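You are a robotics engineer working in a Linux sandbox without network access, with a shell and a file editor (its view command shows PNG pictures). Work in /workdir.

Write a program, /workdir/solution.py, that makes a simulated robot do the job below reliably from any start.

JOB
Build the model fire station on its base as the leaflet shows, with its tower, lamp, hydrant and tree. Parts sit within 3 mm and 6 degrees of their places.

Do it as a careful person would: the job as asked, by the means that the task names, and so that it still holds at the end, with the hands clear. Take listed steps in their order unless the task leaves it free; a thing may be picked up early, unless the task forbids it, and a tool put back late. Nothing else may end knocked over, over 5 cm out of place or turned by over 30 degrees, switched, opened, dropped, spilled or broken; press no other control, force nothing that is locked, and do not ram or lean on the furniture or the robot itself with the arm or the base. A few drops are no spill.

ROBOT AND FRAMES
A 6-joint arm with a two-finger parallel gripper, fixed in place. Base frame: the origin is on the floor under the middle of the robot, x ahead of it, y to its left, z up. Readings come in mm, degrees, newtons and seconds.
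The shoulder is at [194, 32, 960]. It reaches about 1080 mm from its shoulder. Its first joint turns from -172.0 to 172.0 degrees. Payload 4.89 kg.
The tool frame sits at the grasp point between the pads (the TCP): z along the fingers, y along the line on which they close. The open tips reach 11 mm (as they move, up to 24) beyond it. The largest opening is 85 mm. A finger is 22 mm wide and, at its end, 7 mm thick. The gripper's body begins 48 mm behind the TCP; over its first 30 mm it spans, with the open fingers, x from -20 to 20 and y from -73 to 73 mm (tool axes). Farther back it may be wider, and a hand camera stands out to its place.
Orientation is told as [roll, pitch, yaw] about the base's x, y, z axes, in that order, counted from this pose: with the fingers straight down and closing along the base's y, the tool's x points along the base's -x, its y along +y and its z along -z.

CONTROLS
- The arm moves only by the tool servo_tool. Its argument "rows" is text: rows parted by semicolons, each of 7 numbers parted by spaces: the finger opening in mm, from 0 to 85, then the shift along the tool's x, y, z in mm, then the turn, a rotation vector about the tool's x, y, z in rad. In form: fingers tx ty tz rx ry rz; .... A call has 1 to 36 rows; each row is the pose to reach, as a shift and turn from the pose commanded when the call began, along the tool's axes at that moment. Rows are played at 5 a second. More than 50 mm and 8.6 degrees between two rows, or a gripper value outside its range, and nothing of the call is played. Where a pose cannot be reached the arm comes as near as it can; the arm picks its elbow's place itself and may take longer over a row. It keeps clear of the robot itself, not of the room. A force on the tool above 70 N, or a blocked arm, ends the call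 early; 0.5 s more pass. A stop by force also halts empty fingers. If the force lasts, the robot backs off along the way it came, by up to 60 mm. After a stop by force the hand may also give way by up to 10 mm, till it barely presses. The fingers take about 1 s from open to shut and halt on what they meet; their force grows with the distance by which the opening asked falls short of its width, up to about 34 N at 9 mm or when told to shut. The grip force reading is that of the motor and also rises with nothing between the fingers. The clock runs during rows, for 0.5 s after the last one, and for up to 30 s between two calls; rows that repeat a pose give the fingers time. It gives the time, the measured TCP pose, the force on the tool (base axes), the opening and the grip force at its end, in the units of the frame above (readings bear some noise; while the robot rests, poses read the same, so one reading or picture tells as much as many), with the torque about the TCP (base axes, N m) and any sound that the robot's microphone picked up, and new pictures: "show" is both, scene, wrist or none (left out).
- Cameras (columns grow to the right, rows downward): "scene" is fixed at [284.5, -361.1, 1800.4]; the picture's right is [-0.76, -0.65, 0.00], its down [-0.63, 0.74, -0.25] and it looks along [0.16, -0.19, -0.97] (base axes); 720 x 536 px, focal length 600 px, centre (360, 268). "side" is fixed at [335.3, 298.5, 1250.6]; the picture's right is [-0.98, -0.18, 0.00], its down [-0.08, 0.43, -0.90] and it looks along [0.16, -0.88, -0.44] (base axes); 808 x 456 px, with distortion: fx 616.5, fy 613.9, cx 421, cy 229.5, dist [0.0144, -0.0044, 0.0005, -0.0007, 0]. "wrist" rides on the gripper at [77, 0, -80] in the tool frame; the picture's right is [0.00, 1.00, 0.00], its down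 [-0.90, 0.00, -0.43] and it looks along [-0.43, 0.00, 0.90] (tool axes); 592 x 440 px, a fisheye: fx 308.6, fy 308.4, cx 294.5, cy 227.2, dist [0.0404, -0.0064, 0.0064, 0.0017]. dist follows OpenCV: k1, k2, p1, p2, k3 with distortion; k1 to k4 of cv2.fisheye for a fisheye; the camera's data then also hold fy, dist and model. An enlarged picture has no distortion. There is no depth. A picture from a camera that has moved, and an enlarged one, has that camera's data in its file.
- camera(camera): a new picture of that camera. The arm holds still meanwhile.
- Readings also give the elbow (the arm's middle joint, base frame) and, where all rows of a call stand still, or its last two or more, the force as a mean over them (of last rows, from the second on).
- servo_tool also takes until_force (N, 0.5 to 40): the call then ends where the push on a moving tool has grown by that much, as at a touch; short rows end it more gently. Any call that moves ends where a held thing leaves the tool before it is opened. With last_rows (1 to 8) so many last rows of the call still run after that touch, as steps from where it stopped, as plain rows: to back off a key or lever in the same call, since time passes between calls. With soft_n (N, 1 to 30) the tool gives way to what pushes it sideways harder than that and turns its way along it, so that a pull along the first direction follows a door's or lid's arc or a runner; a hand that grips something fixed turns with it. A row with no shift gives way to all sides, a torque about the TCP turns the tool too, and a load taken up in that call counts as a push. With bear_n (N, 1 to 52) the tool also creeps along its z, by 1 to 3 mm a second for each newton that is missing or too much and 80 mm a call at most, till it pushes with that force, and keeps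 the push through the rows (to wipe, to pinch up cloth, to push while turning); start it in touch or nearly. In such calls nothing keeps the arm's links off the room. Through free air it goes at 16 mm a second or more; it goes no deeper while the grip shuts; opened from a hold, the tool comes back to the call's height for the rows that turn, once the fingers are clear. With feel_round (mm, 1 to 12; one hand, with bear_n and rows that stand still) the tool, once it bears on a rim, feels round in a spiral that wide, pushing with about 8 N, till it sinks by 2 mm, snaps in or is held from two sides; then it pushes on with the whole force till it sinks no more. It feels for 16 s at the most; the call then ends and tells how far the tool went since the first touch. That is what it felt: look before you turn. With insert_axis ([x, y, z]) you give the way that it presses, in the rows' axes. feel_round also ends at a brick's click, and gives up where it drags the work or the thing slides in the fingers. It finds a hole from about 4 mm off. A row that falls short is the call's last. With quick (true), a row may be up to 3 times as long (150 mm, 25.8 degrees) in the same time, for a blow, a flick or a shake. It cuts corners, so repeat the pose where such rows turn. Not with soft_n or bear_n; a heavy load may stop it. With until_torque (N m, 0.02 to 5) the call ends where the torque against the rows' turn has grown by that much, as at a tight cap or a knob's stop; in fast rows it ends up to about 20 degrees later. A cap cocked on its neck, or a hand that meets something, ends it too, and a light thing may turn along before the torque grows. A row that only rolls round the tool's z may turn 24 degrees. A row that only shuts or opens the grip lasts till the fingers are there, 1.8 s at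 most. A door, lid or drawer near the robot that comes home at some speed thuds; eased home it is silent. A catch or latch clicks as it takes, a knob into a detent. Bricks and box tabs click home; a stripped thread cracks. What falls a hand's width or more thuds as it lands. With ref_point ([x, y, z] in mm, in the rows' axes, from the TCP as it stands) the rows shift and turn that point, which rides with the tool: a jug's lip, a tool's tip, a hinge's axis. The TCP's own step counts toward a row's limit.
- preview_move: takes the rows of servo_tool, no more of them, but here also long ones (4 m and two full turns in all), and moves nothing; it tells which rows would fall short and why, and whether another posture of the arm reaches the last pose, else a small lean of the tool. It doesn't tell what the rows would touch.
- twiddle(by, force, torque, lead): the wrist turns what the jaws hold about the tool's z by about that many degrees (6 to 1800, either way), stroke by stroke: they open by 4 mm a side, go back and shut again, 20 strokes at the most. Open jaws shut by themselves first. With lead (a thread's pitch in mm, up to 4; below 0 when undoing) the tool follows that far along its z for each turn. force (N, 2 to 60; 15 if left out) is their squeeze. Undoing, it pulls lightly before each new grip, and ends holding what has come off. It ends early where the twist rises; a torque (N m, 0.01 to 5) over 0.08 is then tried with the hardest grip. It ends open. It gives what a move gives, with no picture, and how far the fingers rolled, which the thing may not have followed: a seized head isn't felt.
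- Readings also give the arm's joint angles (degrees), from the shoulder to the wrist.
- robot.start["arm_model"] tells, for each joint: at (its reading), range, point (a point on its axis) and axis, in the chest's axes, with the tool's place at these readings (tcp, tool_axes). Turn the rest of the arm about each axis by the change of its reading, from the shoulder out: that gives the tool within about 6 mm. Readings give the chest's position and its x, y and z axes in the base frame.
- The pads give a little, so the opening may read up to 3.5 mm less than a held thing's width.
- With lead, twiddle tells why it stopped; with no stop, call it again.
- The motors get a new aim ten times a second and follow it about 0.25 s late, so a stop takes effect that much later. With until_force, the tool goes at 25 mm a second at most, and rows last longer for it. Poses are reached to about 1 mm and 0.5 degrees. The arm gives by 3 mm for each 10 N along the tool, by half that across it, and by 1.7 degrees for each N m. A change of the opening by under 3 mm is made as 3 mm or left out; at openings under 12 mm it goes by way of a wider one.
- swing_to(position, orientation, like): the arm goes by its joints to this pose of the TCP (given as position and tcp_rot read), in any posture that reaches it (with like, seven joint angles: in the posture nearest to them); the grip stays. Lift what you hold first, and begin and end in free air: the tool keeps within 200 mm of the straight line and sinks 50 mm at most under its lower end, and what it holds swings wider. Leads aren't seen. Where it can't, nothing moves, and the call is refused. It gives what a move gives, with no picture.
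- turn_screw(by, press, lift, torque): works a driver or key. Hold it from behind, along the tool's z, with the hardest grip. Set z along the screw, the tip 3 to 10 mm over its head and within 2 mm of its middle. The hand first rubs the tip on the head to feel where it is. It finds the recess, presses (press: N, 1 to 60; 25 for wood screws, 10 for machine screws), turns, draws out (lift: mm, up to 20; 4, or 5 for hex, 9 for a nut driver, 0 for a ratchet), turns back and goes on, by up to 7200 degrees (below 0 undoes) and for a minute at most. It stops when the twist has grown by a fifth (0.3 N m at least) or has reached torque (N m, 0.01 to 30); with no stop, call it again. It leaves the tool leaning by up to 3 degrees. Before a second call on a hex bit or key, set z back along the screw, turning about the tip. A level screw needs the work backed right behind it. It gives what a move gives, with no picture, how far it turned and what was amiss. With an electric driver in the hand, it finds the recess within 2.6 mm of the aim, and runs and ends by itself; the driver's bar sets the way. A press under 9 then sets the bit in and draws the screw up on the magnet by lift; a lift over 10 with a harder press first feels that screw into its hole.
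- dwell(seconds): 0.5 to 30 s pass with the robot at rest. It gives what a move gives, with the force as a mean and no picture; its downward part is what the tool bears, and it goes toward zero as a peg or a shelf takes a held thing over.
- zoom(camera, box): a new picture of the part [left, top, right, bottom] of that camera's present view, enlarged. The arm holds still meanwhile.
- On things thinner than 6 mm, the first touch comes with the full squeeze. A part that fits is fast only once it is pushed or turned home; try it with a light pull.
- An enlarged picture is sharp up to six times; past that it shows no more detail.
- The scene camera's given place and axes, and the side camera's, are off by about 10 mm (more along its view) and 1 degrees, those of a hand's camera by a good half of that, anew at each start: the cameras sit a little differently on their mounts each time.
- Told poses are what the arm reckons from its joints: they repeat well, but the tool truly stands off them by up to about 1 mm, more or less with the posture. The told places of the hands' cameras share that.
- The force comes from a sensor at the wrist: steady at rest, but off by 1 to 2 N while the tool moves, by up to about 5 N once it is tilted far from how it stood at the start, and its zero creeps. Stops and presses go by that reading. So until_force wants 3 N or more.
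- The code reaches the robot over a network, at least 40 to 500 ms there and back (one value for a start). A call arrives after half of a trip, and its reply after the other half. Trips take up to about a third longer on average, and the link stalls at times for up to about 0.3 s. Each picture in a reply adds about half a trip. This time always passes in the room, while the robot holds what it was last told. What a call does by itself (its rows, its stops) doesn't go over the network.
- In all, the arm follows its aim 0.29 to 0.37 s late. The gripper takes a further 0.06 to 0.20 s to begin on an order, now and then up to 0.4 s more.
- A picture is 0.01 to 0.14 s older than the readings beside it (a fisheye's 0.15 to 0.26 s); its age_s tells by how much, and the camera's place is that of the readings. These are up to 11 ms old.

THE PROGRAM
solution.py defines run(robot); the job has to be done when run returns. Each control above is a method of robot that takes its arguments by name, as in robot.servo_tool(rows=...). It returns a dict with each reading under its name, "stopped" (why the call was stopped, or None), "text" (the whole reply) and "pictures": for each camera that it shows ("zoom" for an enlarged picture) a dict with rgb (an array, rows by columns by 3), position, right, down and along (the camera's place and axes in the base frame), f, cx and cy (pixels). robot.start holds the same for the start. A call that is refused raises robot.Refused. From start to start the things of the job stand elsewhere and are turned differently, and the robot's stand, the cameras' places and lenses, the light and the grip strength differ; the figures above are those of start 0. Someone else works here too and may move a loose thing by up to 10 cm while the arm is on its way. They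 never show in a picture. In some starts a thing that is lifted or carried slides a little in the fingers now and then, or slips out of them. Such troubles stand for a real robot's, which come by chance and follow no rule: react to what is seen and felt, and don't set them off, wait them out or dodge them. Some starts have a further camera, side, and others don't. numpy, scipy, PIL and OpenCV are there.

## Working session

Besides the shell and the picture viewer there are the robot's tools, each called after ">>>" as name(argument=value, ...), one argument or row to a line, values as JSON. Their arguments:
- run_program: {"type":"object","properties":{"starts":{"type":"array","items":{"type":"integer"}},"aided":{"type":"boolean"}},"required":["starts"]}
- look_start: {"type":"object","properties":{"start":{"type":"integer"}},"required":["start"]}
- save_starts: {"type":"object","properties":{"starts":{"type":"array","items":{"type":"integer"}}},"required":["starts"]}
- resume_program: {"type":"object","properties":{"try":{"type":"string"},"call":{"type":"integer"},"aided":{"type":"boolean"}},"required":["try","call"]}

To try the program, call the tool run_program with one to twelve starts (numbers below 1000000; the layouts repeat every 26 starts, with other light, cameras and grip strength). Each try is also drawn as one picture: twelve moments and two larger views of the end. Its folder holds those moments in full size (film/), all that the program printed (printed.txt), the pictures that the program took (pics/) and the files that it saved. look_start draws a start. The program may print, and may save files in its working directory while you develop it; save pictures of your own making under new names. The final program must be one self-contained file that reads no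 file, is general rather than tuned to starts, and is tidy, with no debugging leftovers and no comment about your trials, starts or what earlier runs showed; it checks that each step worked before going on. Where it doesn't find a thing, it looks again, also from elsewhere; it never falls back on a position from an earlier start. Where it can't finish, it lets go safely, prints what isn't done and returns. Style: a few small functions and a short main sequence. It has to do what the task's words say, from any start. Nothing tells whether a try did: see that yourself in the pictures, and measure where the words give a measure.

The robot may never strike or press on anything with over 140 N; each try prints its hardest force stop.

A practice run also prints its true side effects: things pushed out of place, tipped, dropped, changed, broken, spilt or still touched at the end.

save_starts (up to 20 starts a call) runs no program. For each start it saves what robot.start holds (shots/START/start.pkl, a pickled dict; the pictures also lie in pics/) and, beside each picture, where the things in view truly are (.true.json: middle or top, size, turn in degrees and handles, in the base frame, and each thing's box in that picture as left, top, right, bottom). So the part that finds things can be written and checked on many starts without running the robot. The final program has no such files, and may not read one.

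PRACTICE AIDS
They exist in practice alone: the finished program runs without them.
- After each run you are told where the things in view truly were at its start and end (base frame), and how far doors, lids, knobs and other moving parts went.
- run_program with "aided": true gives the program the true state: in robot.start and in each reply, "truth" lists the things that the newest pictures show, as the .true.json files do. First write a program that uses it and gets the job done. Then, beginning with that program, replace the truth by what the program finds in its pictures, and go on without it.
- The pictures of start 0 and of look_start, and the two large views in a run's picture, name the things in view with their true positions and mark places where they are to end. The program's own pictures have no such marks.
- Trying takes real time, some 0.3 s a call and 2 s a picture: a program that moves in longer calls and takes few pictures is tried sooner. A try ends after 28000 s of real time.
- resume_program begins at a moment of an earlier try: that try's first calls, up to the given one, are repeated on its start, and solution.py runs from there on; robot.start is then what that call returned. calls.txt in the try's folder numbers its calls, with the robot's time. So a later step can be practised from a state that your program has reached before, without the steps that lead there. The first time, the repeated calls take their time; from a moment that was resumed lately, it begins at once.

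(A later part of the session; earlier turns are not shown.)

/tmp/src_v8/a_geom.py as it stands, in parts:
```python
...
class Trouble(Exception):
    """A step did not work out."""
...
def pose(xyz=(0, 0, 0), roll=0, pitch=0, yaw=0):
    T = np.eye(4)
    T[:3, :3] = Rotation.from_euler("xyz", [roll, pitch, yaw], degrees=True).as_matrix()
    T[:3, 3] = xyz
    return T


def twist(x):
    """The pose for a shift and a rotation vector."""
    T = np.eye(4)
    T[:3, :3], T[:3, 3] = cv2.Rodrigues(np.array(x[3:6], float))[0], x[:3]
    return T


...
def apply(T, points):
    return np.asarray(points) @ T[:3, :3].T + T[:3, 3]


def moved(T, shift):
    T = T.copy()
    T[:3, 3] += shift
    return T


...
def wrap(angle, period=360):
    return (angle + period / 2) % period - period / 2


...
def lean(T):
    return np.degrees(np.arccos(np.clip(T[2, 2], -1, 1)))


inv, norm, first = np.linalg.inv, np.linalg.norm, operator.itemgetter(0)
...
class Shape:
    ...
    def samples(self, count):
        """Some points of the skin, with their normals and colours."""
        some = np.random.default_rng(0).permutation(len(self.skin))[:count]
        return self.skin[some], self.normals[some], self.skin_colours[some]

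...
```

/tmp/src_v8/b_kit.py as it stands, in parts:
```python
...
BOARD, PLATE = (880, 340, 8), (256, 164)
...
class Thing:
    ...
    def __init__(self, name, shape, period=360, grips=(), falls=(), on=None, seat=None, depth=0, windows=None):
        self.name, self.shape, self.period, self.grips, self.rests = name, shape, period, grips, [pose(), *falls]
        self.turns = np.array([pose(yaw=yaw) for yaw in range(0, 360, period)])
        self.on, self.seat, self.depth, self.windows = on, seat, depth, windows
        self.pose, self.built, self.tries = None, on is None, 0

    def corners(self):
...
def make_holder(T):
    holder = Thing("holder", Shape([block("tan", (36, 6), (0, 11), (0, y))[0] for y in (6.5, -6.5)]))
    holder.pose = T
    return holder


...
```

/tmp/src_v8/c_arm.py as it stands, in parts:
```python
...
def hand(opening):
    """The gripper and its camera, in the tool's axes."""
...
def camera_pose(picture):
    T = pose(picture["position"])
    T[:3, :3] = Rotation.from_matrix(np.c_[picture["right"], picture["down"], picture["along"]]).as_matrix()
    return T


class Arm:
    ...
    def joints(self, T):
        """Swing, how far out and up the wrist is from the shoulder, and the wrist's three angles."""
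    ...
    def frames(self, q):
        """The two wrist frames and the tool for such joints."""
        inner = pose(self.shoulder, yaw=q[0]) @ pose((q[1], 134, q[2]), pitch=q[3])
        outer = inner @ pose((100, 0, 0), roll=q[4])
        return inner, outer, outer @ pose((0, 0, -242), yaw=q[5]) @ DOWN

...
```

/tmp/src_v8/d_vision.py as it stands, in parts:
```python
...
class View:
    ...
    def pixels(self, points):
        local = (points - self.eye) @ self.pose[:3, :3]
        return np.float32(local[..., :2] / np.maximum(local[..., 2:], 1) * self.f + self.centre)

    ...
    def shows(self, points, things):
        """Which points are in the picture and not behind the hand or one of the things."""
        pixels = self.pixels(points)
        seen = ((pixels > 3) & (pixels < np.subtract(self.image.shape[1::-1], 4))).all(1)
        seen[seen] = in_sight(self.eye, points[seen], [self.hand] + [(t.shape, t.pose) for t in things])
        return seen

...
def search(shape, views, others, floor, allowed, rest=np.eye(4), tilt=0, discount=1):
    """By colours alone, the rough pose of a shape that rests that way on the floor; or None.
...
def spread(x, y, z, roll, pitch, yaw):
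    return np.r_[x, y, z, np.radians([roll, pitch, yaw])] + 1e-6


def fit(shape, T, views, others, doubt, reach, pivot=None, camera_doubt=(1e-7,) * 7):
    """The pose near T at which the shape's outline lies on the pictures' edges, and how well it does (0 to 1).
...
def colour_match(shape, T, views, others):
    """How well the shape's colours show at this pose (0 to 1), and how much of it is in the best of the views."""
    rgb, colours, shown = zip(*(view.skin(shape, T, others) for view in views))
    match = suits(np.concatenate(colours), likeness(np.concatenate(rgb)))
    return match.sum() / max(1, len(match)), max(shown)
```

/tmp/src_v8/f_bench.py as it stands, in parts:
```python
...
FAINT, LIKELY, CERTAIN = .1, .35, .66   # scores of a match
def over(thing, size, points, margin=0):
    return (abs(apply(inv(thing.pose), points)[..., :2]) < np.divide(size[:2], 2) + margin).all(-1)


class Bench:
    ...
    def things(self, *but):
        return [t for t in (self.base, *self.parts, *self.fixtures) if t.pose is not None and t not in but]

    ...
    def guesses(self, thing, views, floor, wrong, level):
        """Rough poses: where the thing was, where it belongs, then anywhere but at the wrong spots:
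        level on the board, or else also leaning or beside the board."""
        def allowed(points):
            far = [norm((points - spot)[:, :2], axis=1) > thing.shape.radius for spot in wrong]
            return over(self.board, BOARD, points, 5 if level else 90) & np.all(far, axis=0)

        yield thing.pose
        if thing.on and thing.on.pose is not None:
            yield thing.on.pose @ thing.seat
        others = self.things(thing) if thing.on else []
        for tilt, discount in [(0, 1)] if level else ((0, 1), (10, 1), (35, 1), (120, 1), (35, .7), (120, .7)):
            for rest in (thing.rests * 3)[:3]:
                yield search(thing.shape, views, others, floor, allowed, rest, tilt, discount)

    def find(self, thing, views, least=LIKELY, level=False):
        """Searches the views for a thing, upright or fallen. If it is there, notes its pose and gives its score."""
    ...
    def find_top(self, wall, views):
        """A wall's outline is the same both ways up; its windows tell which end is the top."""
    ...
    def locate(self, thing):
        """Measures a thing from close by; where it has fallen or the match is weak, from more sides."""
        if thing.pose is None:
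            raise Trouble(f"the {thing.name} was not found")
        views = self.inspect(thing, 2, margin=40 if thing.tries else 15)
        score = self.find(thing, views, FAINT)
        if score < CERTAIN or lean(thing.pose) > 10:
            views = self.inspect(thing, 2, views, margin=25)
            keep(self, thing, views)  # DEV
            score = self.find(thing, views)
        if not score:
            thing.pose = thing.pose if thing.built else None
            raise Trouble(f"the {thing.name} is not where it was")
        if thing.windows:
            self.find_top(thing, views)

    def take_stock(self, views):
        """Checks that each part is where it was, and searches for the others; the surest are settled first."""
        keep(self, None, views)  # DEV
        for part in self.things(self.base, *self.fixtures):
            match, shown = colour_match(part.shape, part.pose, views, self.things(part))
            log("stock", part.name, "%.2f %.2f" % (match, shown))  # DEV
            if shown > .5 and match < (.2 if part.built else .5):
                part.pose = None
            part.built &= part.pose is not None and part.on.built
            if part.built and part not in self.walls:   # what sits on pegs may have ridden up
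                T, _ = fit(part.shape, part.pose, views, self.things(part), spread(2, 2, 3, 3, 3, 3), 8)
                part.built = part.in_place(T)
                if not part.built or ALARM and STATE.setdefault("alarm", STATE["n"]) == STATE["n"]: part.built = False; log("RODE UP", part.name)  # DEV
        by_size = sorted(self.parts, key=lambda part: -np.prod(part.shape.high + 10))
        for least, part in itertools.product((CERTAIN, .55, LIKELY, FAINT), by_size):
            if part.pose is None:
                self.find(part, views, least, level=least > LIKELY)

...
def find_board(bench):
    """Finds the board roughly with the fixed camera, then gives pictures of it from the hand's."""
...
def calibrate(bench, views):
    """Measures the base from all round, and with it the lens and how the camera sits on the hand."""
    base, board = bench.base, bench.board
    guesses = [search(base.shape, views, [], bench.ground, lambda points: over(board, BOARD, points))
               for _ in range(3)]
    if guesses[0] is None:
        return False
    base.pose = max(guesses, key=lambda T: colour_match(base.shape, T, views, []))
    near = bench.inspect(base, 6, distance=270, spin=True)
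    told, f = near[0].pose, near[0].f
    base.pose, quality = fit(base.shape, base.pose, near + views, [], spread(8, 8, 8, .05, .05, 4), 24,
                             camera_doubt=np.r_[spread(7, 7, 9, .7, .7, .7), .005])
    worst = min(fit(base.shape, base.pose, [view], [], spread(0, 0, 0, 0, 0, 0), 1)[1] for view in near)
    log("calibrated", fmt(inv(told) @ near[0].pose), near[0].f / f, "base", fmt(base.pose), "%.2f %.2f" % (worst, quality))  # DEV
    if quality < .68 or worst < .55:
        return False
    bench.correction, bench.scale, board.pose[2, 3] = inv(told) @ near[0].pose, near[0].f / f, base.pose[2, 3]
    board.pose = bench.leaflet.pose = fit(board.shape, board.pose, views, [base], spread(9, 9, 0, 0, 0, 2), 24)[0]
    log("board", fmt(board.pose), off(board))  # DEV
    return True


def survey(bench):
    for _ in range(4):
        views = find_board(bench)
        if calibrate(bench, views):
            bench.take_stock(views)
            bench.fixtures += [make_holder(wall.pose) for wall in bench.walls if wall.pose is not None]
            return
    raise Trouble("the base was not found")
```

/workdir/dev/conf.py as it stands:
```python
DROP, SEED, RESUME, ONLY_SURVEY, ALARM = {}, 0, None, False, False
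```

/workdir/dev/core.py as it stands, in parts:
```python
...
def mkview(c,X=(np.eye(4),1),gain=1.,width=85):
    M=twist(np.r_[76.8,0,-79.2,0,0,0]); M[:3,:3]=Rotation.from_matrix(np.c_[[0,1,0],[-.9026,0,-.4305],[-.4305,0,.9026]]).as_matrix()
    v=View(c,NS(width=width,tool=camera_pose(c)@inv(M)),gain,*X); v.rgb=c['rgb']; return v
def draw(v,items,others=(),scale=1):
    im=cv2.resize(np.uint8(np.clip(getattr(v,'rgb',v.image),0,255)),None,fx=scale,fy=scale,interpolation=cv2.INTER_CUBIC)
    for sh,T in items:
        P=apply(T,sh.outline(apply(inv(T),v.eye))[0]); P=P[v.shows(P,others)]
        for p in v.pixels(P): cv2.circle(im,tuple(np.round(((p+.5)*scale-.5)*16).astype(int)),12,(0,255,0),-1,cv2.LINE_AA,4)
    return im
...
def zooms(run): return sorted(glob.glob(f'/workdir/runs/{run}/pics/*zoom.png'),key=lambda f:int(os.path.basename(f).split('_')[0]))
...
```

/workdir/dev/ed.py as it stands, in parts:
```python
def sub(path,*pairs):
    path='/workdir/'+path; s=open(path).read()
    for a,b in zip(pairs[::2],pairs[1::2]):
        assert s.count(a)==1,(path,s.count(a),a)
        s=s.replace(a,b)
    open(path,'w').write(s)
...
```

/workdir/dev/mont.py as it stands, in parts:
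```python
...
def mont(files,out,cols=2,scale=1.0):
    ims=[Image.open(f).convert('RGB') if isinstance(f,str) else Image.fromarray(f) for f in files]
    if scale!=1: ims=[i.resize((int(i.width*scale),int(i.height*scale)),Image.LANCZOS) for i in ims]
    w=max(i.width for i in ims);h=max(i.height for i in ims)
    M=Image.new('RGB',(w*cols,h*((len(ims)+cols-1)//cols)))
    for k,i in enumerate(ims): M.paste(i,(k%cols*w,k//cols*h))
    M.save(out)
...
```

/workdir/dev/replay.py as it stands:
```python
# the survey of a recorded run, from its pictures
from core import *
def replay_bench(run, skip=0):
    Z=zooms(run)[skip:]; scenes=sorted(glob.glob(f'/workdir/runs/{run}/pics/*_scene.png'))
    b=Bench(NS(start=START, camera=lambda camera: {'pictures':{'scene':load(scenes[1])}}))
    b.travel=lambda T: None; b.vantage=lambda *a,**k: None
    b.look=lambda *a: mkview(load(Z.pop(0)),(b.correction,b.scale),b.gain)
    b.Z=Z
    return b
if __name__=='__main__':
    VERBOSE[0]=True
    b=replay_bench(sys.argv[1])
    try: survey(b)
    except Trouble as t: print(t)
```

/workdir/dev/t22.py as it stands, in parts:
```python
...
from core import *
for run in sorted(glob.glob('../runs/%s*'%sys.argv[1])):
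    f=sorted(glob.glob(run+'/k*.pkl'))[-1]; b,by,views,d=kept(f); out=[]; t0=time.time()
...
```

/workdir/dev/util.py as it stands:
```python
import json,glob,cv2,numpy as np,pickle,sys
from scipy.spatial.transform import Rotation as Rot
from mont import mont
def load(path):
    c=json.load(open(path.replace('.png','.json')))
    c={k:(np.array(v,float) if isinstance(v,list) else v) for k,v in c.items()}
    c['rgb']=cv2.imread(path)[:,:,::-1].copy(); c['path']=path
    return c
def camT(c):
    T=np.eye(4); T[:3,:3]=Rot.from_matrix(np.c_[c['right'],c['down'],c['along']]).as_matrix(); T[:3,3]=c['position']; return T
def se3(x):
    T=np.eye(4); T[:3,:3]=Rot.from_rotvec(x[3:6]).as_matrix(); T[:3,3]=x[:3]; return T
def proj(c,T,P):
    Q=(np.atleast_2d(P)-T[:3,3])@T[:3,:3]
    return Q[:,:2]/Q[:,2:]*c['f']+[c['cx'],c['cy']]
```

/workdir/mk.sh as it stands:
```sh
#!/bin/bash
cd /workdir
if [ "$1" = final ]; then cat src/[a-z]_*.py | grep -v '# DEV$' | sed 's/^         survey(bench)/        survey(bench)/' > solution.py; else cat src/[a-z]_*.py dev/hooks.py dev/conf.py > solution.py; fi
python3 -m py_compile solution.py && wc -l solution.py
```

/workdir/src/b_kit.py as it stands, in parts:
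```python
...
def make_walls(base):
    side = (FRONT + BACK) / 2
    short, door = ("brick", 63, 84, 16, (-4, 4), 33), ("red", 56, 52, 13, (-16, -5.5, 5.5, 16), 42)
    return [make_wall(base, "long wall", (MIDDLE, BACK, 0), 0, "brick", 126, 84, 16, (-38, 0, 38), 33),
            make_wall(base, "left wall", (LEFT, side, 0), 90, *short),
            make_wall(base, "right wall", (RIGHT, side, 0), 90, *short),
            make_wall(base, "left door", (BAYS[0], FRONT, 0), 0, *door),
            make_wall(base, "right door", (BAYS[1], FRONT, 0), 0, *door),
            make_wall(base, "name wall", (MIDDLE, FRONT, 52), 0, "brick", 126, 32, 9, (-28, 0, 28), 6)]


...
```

View /workdir/dev/v.png

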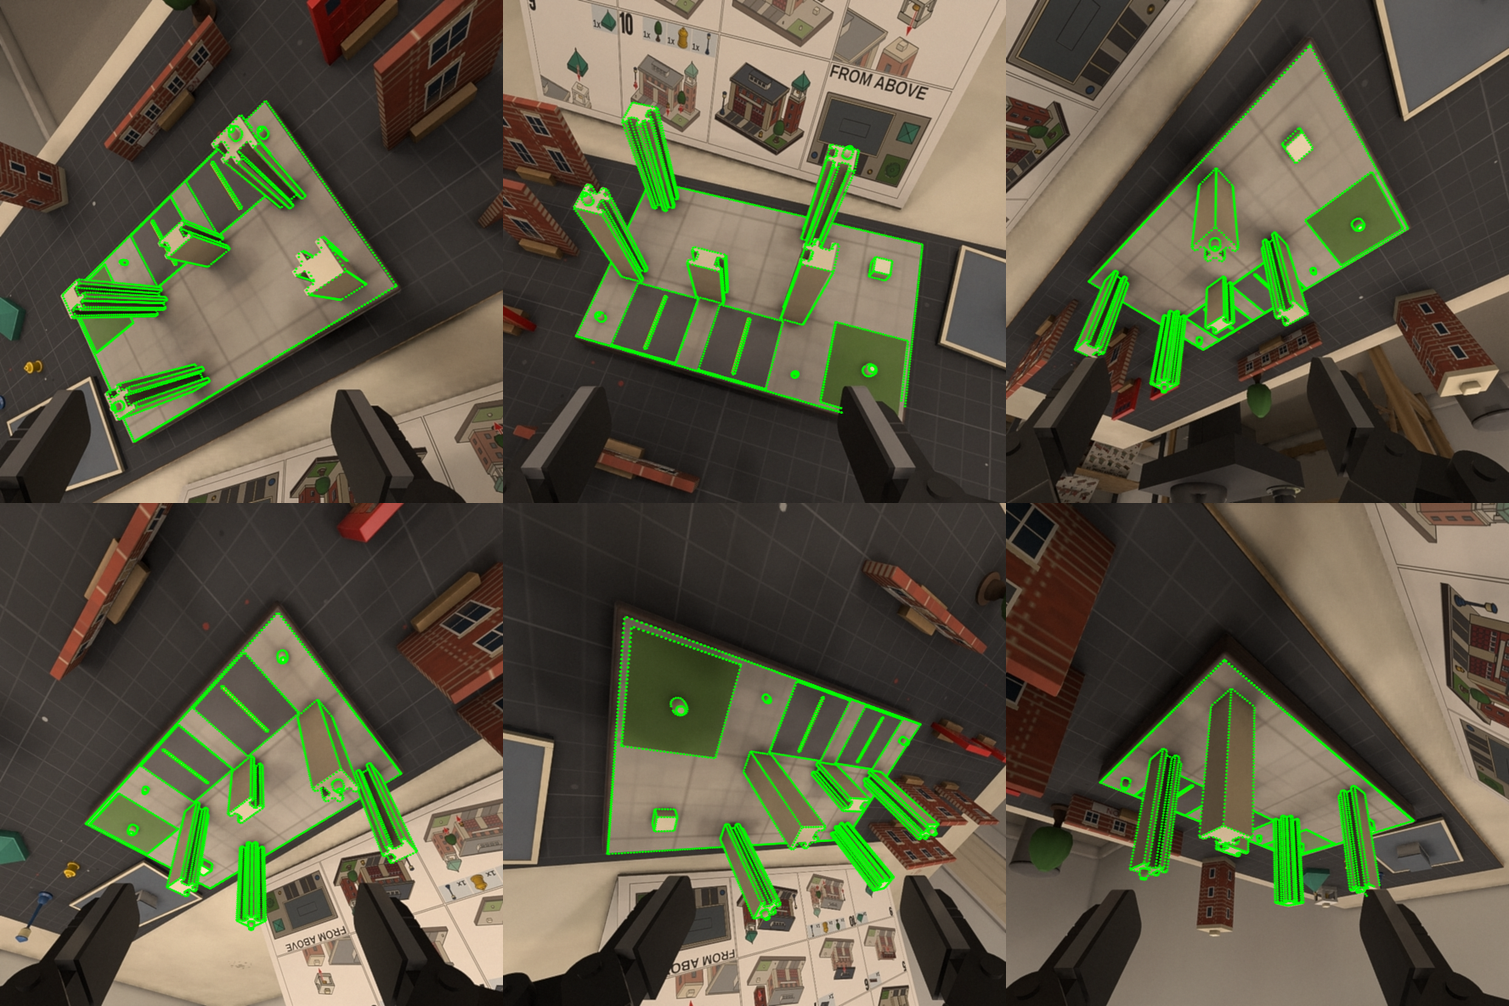

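```bash
cd /workdir/dev && grep -h calibrated ../runs/04[2-6]*/log.txt | awk '{print $(NF-1), $NF}' | sort | awk '{printf "%s/%s ", $1,$2}'; echo; cat > t26.py <<'EOF'
import core
from replay import *
b=replay_bench(sys.argv[1]); views=find_board(b); calibrate(b,views)
by={p.name:p for p in b.parts}; w=by['long wall']
b.find(by['tower'],views,CERTAIN,True)
M=[]
_an=core.anneal
def an(merit,tries,steps,keep):
    r=_an(merit,tries,steps,keep)
    if keep==25: M.append((merit,r,tries))
    return r
core.anneal=an
for k in range(10):
    T=search(w.shape,views,b.things(w),b.floor,lambda p:over(b.board,BOARD,p,5))
    merit,r,tries=M[-1]
    print(r.round(1),'%.3g'%merit(r[None])[0],'true %.3g'%merit(np.array([[719.4,-101.6,0,0,0,-90]]))[0], 'seeds near',np.sum((norm(tries[:,:2]-(719.4,-101.6),axis=1)<25)&(abs(wrap(tries[:,5]-90,180))<15)))
mont([draw(v,[(w.shape,T),(w.shape,pose((719.4,-101.6,748),yaw=90))]) for v in views[2:]],'v.png',4,.6)
EOF
python3 t26.py 047_start406
```

```text
0.06/0.38 0.08/0.41 0.70/0.81 0.71/0.75 0.74/0.77 0.74/0.80 0.74/0.80 0.74/0.81 0.74/0.83 0.75/0.83 0.76/0.83 0.77/0.81 0.77/0.81 0.77/0.81 0.78/0.81 0.78/0.81 0.78/0.82 0.79/0.82 0.79/0.82 0.79/0.82 0.80/0.81 0.80/0.82 0.80/0.83 0.80/0.84 0.81/0.82 0.81/0.83 0.81/0.83 0.81/0.83 0.81/0.84 0.81/0.85 0.82/0.82 0.82/0.83 0.82/0.83 0.82/0.84 0.82/0.84 0.82/0.84 0.82/0.85 0.83/0.85 0.83/0.85 0.83/0.85 0.83/0.85 0.83/0.86 0.84/0.85 0.84/0.87 
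[ 645.  -116.3    0.     0.     0.   -89.6] 2.16e-05 true 2.09e-05 seeds near 42
[ 645.2 -116.6    0.     0.     0.   -90.2] 2.16e-05 true 2.09e-05 seeds near 38
[ 644.8 -116.2    0.     0.     0.   -90.2] 2.16e-05 true 2.09e-05 seeds near 43
[ 645.2 -115.9    0.     0.     0.   -89.8] 2.16e-05 true 2.09e-05 seeds near 42
[ 719.4 -102.2    0.     0.     0.   -89.7] 2.15e-05 true 2.09e-05 seeds near 48
[ 645.  -116.7    0.     0.     0.   -90. ] 2.17e-05 true 2.09e-05 seeds near 41
[ 645.3 -116.     0.     0.     0.   -89.4] 2.16e-05 true 2.09e-05 seeds near 44
[ 719.5 -102.2    0.     0.     0.   -89.8] 2.15e-05 true 2.09e-05 seeds near 45
[ 719.8 -102.2    0.     0.     0.   -90. ] 2.15e-05 true 2.09e-05 seeds near 52
[ 719.4 -102.6    0.     0.     0.   -89.4] 2.12e-05 true 2.09e-05 seeds near 44
```

View /workdir/dev/v.png

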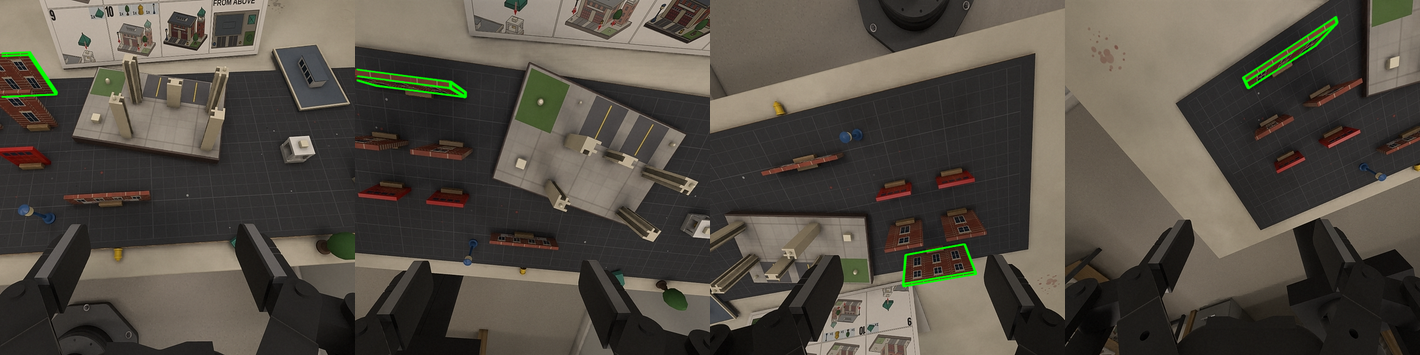

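```bash
cd /workdir/dev && cat > t27.py <<'EOF'
# which errors explain the calibration's residual
from replay import *
from scipy.optimize import least_squares
run=sys.argv[1]
b=replay_bench(run); views=find_board(b); near=[]; ins=b.inspect
def insp(*a,**k):
    near.extend(ins(*a,**k)); return near
b.inspect=insp; calibrate(b,views); Z=zooms(run); told0=camera_pose(load(Z[6])); X=inv(told0)@near[0].pose; sc=near[0].f/load(Z[6])['f']
idx=[i for i in range(int(sys.argv[2]))]
V=[mkview(load(Z[i]),(X,sc),b.gain) for i in idx]; P=b.base.shape.samples(60)[0]; obs=[]
for v,i in zip(V,idx):
    T,q=fit(b.base.shape,b.base.pose,[v],[],spread(3,3,3,.7,.7,.7),5)
    s=v.shows(apply(T,P),[])
    if q>.6 and s.mean()>.6: obs.append((v,camera_pose(load(Z[i])),P[s],v.pixels(apply(T,P[s])).astype(float),i))
print(len(obs),'views')
def res(x,mask,per=False):
    y=np.zeros(len(mask)); y[mask]=x; out=[]
    B=b.base.pose@twist(y[:6]*np.r_[1,1,1,.01,.01,.01])
    for v,told,p,px,i in obs:
        tool=v.hand[1]; q=b.arm.joints(tool); dq=np.r_[0,0,0,y[17:19],0]
        C=b.arm.frames(q+dq)[2]@inv(b.arm.frames(q)[2])@told
        inner,outer,_=b.arm.frames(q); C=moved(C,inner[:3,:3]@y[19:22]+outer[:3,:3]@y[22:25])
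        C=C@X@twist(y[6:12]*np.r_[1,1,1,.01,.01,.01])
        l=apply(inv(C)@B,p); n=l[:,:2]/l[:,2:]; n=n*(1+.01*y[16]*(n**2).sum(1,keepdims=True))
        e=(n*v.f*(1+.01*y[12])*(1,1+.01*y[15])+v.centre+y[13:15]-px)*l[:,2:]/v.f; out.append(e.ravel())
    return out if per else np.r_[np.concatenate(out),.02*y]
for name,extra in (('plain',[]),('centre',[13,14]),('aspect',[15]),('radial',[16]),('lens',[13,14,15,16]),('pitch/roll offset',[17,18]),('wrist links',range(19,25)),('all arm',range(17,25))):
    m=np.zeros(25,bool); m[:13]=True; m[list(extra)]=True
    r=least_squares(res,np.zeros(m.sum()),args=(m,)); print('%-18s rms %.2f'%(name,np.sqrt((r.fun**2).mean()*2)),r.x[13:].round(2),'base',r.x[:6].round(2),'cam',r.x[6:13].round(2))
EOF
python3 t27.py 047_start401 48 & (python3 t27.py 047_start406 12 > /tmp/a.txt; python3 t27.py 047_start408 12 >> /tmp/a.txt); wait; cat /tmp/a.txt
```

```text
40 views
plain              rms 0.65 [] base [ 0.32 -0.16  0.48 -0.05 -0.17 -0.09] cam [ 0.79  0.75  0.88  0.24 -0.19 -0.02 -0.48]
centre             rms 0.64 [ 0.25 -1.34] base [ 0.3  -0.13  0.54 -0.02 -0.15 -0.09] cam [ 0.81  0.58  1.59  0.55 -0.13  0.   -0.68]
aspect             rms 0.64 [-0.18] base [ 0.31 -0.11  0.51 -0.02 -0.15 -0.09] cam [ 0.83  0.86  0.88  0.27 -0.21 -0.01 -0.41]
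radial             rms 0.65 [-0.21] base [ 0.32 -0.16  0.48 -0.05 -0.17 -0.08] cam [ 0.72  0.71  0.91  0.23 -0.17 -0.02 -0.42]
lens               rms 0.63 [ 0.48 -1.02 -0.16 -0.23] base [ 0.29 -0.09  0.53  0.01 -0.15 -0.09] cam [ 0.82  0.67  1.5   0.48 -0.08  0.01 -0.54]
pitch/roll offset  rms 0.26 [-0.06  0.19] base [-0.02  1.41  0.46  0.27 -0.12 -0.17] cam [ 1.09  0.96  0.02  0.29 -0.33 -0.07 -0.11]
wrist links        rms 0.23 [ 0.07  0.91 -0.66  0.07  0.98  0.03] base [-0.57  1.48  0.06 -0.04 -0.17 -0.05] cam [ 0.92  1.03  0.35  0.29 -0.27 -0.14 -0.38]
all arm            rms 0.22 [ 0.01  0.08  0.08  0.78 -0.58  0.23  0.45  0.27] base [-0.45  1.49  0.03  0.06 -0.11 -0.09] cam [ 1.    0.86  0.41  0.28 -0.3  -0.13 -0.28]
11 views
plain              rms 0.20 [] base [ 0.01  0.01  0.    0.06 -0.01 -0.02] cam [ 0.08 -0.11  0.48 -0.03 -0.02 -0.01 -0.17]
centre             rms 0.20 [-0.14  0.37] base [ 0.    0.01 -0.    0.06 -0.01 -0.01] cam [ 0.02 -0.05  0.17 -0.11 -0.04 -0.02 -0.09]
aspect             rms 0.20 [0.03] base [ 0.01  0.02 -0.01  0.07 -0.01 -0.02] cam [ 0.08 -0.14  0.42 -0.03 -0.02 -0.01 -0.16]
radial             rms 0.20 [-0.05] base [ 0.02  0.01 -0.01  0.06 -0.01 -0.01] cam [ 0.07 -0.12  0.47 -0.03 -0.02 -0.01 -0.14]
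lens               rms 0.20 [-0.11  0.36  0.01 -0.04] base [ 0.01  0.02 -0.02  0.07 -0.01 -0.01] cam [ 0.03 -0.08  0.15 -0.12 -0.03 -0.02 -0.06]
pitch/roll offset  rms 0.20 [-0.02 -0.  ] base [-0.08 -0.11 -0.02  0.03  0.01 -0.03] cam [ 0.03 -0.11  0.58 -0.02 -0.01  0.   -0.19]
wrist links        rms 0.20 [ 0.04 -0.04  0.15  0.04  0.13 -0.31] base [ 0.05 -0.13  0.12  0.06 -0.01 -0.01] cam [ 0.07  0.01  0.27 -0.03 -0.02 -0.02 -0.19]
all arm            rms 0.19 [ 0.01 -0.05  0.04 -0.07  0.14  0.04  0.61 -0.37] base [ 0.11 -0.02  0.11  0.12  0.04 -0.  ] cam [-0.02  0.07  0.14 -0.02  0.01 -0.02 -0.17]
10 views
plain              rms 0.26 [] base [ 0.1  -0.    0.02  0.02 -0.09  0.01] cam [ 0.19 -0.06  0.29 -0.02 -0.06 -0.05 -0.09]
centre             rms 0.26 [-0.39 -0.41] base [ 0.09 -0.03  0.05  0.02 -0.1  -0.01] cam [ 0.13 -0.05  0.48  0.09 -0.14 -0.02 -0.14]
aspect             rms 0.26 [0.03] base [ 0.1  -0.01  0.02  0.02 -0.09  0.01] cam [ 0.18 -0.09  0.25 -0.03 -0.06 -0.04 -0.08]
radial             rms 0.26 [0.11] base [ 0.1  -0.    0.02  0.03 -0.08  0.01] cam [ 0.24 -0.04  0.23 -0.01 -0.08 -0.05 -0.1 ]
lens               rms 0.25 [-0.54 -0.41  0.02  0.2 ] base [ 0.09 -0.04  0.06  0.02 -0.09 -0.01] cam [ 0.18 -0.01  0.31  0.11 -0.21 -0.02 -0.15]
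pitch/roll offset  rms 0.19 [0.01 0.06] base [-0.27  0.34  0.03  0.09 -0.01 -0.  ] cam [ 0.19  0.29  0.42  0.08 -0.07 -0.07 -0.18]
wrist links        rms 0.19 [-0.02  0.34 -0.15 -0.02  0.25 -0.15] base [-0.32  0.43 -0.04  0.02 -0.07  0.03] cam [ 0.05  0.29  0.31  0.06 -0.02 -0.07 -0.21]
all arm            rms 0.17 [ 0.08  0.    0.24  0.25 -0.08  0.24  0.33 -0.76] base [-0.33  0.4  -0.14 -0.04  0.01  0.03] cam [ 0.23  0.49 -0.27  0.04 -0.1  -0.11 -0.2 ]
```

```bash
cd /workdir/dev && python3 - <<'EOF'
from ed import *
sub('src/f_bench.py',
'''        """Rough poses: where the thing was, where it belongs, then anywhere but at the wrong spots:
        level on the board, or else also leaning or beside the board."""
        def allowed(points):
            far = [norm((points - spot)[:, :2], axis=1) > thing.shape.radius for spot in wrong]
            return over(self.board, BOARD, points, 5 if level else 90) & np.all(far, axis=0)
''',
'''        """Rough poses: where the thing was, where it belongs, then anywhere but at the wrong spots:
        upright or lying on the board, or else also leaning or beside the board."""
        def allowed(points, tried=()):
            far = [norm((points - spot)[:, :2], axis=1) > share * thing.shape.radius
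                   for share, spots in ((1, wrong), (.5, tried)) for spot in spots]
            return over(self.board, BOARD, points, 5 if level else 90) & np.all(far, axis=0)
''',
'''        others = self.things(thing) if thing.on else []
''',
'''        others, tried = self.things(thing) if thing.on else [], []
        for _ in range(3):
            if (T := search(thing.shape, views, others, floor, lambda points: allowed(points, tried))) is not None:
                tried.append(T[:3, 3])
                yield T
''',
'''            for rest in (thing.rests * 3)[:3]:
''',
'''            for rest in (thing.rests * 3)[:3] if tilt else thing.rests[1:3]:
''',
'''        if thing.pose is None:
            raise Trouble(f"the {thing.name} was not found")
''',
'''        thing.misses += 1
        if thing.pose is None:
            raise Trouble(f"the {thing.name} was not found")
''',
'''        if thing.windows:
            self.find_top(thing, views)
''',
'''        thing.misses = 0
        if thing.windows:
            self.find_top(thing, views)
''',
'''        for part in self.things(self.base, *self.fixtures):
            match, shown = colour_match(part.shape, part.pose, views, self.things(part))
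''',
'''        afresh = any(part.misses % 4 == 3 for part in self.parts)   # one that stays lost may pass for another
        for part in self.things(self.base, *self.fixtures):
            match, shown = colour_match(part.shape, part.pose, views, self.things(part))
''',
'''            if shown > .5 and match < (.2 if part.built else .5):
''',
'''            if shown > .5 and match < (.2 if part.built else .5) or afresh and not part.built:
''',
'''    worst = min(fit(base.shape, base.pose, [view], [], spread(0, 0, 0, 0, 0, 0), 1)[1] for view in near)
''',
'''    worst = min(fit(base.shape, base.pose, [view], [], spread(1, 1, 1, .2, .2, .2), 3)[1] for view in near)
''',
'''    if quality < .68 or worst < .55:
''',
'''    if min(quality, worst) < .55:   # the pictures do not agree: the base may have been moved meanwhile
''',
'''            bench.fixtures += [make_holder(wall.pose) for wall in bench.walls if wall.pose is not None]
''',
'''            bench.fixtures += [make_holder(t.pose) for t in bench.things() if t in bench.walls and lean(t.pose) < 10]
''')
sub('src/b_kit.py',
'''        self.pose, self.built, self.tries = None, on is None, 0
''','''        self.pose, self.built, self.tries, self.misses = None, on is None, 0, 0
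''')
EOF
grep -H calibrated ../runs/0[34]*/log.txt | awk '$(NF-1)<0.6 {print $1, $(NF-1), $NF}' | tail -12
cat > t28.py <<'EOF'
# whole surveys of recorded runs, the stock-taking with several draws
from replay import *
runs=sorted(r for p in sys.argv[3:] for r in glob.glob('../runs/%s*'%p))[int(sys.argv[1])::2]
for r in map(os.path.basename,runs):
    b=replay_bench(r); LOG.clear()
    for _ in range(3):
        views=find_board(b)
        if ok:=calibrate(b,views): break
    out=[l[-1] for l in LOG if l[0]=='calibrated']; P=[]; low=set(); t0=time.time()
    for k in range(int(sys.argv[2]) if ok else 0):
        for p in b.parts: p.pose=None
        LOG.clear(); b.take_stock(views)
        low|={(l[1],l[3]) for l in LOG if l[0]=='find' and l[4] and float(l[3])<.5}|{(p.name,None) for p in b.parts if p.pose is None}
    print(r,out,'%.0fs'%(time.time()-t0),low or '',flush=True)
EOF
(python3 t28.py 0 2 044 045 046 047 > /tmp/a.txt 2>&1 &  python3 t28.py 1 2 044 045 046 047 > /tmp/b.txt 2>&1; wait); cat /tmp/a.txt /tmp/b.txt
```

```text
../runs/035_start274/log.txt:[19 0.14 0.35
../runs/044_start312/log.txt:[25 0.06 0.38
../runs/045_start322/log.txt:[27 0.08 0.41
Still running in the background as job /tmp/bash_jobs.1000/dc66ca594308 (pid 14009).
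```

```bash
sleep 200; cat /tmp/a.txt /tmp/b.txt; ps aux --sort=-%cpu | head -5 | cut -c1-150
```

```text
044_start299 ['0.76 0.83'] 57s 
044_start312 ['0.07 0.37', '0.79 0.81'] 69s 
044_start315 ['0.82 0.84'] 44s 
044_start317 ['0.84 0.82'] 68s 
044_start320 ['0.79 0.82'] 63s 
045_start322 ['0.09 0.41', '0.83 0.84'] 51s 
045_start324 ['0.81 0.81'] 51s 
045_start327 ['0.84 0.85'] 44s 
045_start330 ['0.86 0.85'] 49s 
045_start332 ['0.74 0.75'] 110s 
046_start328 ['0.82 0.84'] 116s 
046_start335 ['0.83 0.85'] 57s 
046_start337 ['0.84 0.85'] 66s 
046_start339 ['0.79 0.81'] 76s 
046_start341 ['0.84 0.85'] 60s 
047_start400 ['0.78 0.80'] 66s 
047_start402 ['0.12 0.40', '0.80 0.80'] 75s 
044_start303 ['0.82 0.84'] 75s 
044_start313 ['0.82 0.82'] 57s 
044_start316 ['0.81 0.81'] 49s 
044_start319 ['0.81 0.81'] 77s 
044_start321 ['0.86 0.87'] 58s 
045_start323 ['0.83 0.85'] 32s 
045_start326 ['0.83 0.83'] 118s 
045_start328 ['0.81 0.83'] 124s 
045_start331 ['0.75 0.77'] 121s 
045_start333 ['0.84 0.84'] 72s 
046_start334 ['0.79 0.81'] 47s 
046_start336 ['0.84 0.80'] 67s 
046_start338 ['0.82 0.83'] 71s 
046_start340 ['0.78 0.82'] 80s 
046_start354 ['0.79 0.82'] 116s 
USER       PID %CPU %MEM    VSZ   RSS TTY      STAT START   TIME COMMAND
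root     10421  0.5  0.0      0     0 ?        I    04:29   1:55 [kdamond.0]
```

```bash
sleep 330; tail -n 4 /tmp/a.txt; tail -n 6 /tmp/b.txt
```

```text
047_start402 ['0.12 0.40', '0.80 0.80'] 75s 
047_start404 ['0.83 0.83'] 97s {('lamp', '0.46'), ('lamp', '0.45')}
047_start406 ['0.84 0.86'] 100s 
047_start408 ['0.83 0.83'] 56s 
046_start338 ['0.82 0.83'] 71s 
046_start340 ['0.78 0.82'] 80s 
046_start354 ['0.79 0.82'] 116s 
047_start401 ['0.81 0.70'] 68s 
047_start403 ['0.78 0.79'] 81s 
047_start405 ['0.79 0.83'] 80s 
```

```bash
sleep 100; cd /workdir && tail -n 3 /tmp/b.txt; ./mk.sh && awk 'length>120 && !/DEV$/' src/*.py
```

```text
047_start405 ['0.79 0.83'] 80s 
047_start407 ['0.73 0.77'] 194s {('hydrant', '0.48')}
047_start409 ['0.80 0.81'] 70s 
1477 solution.py
```

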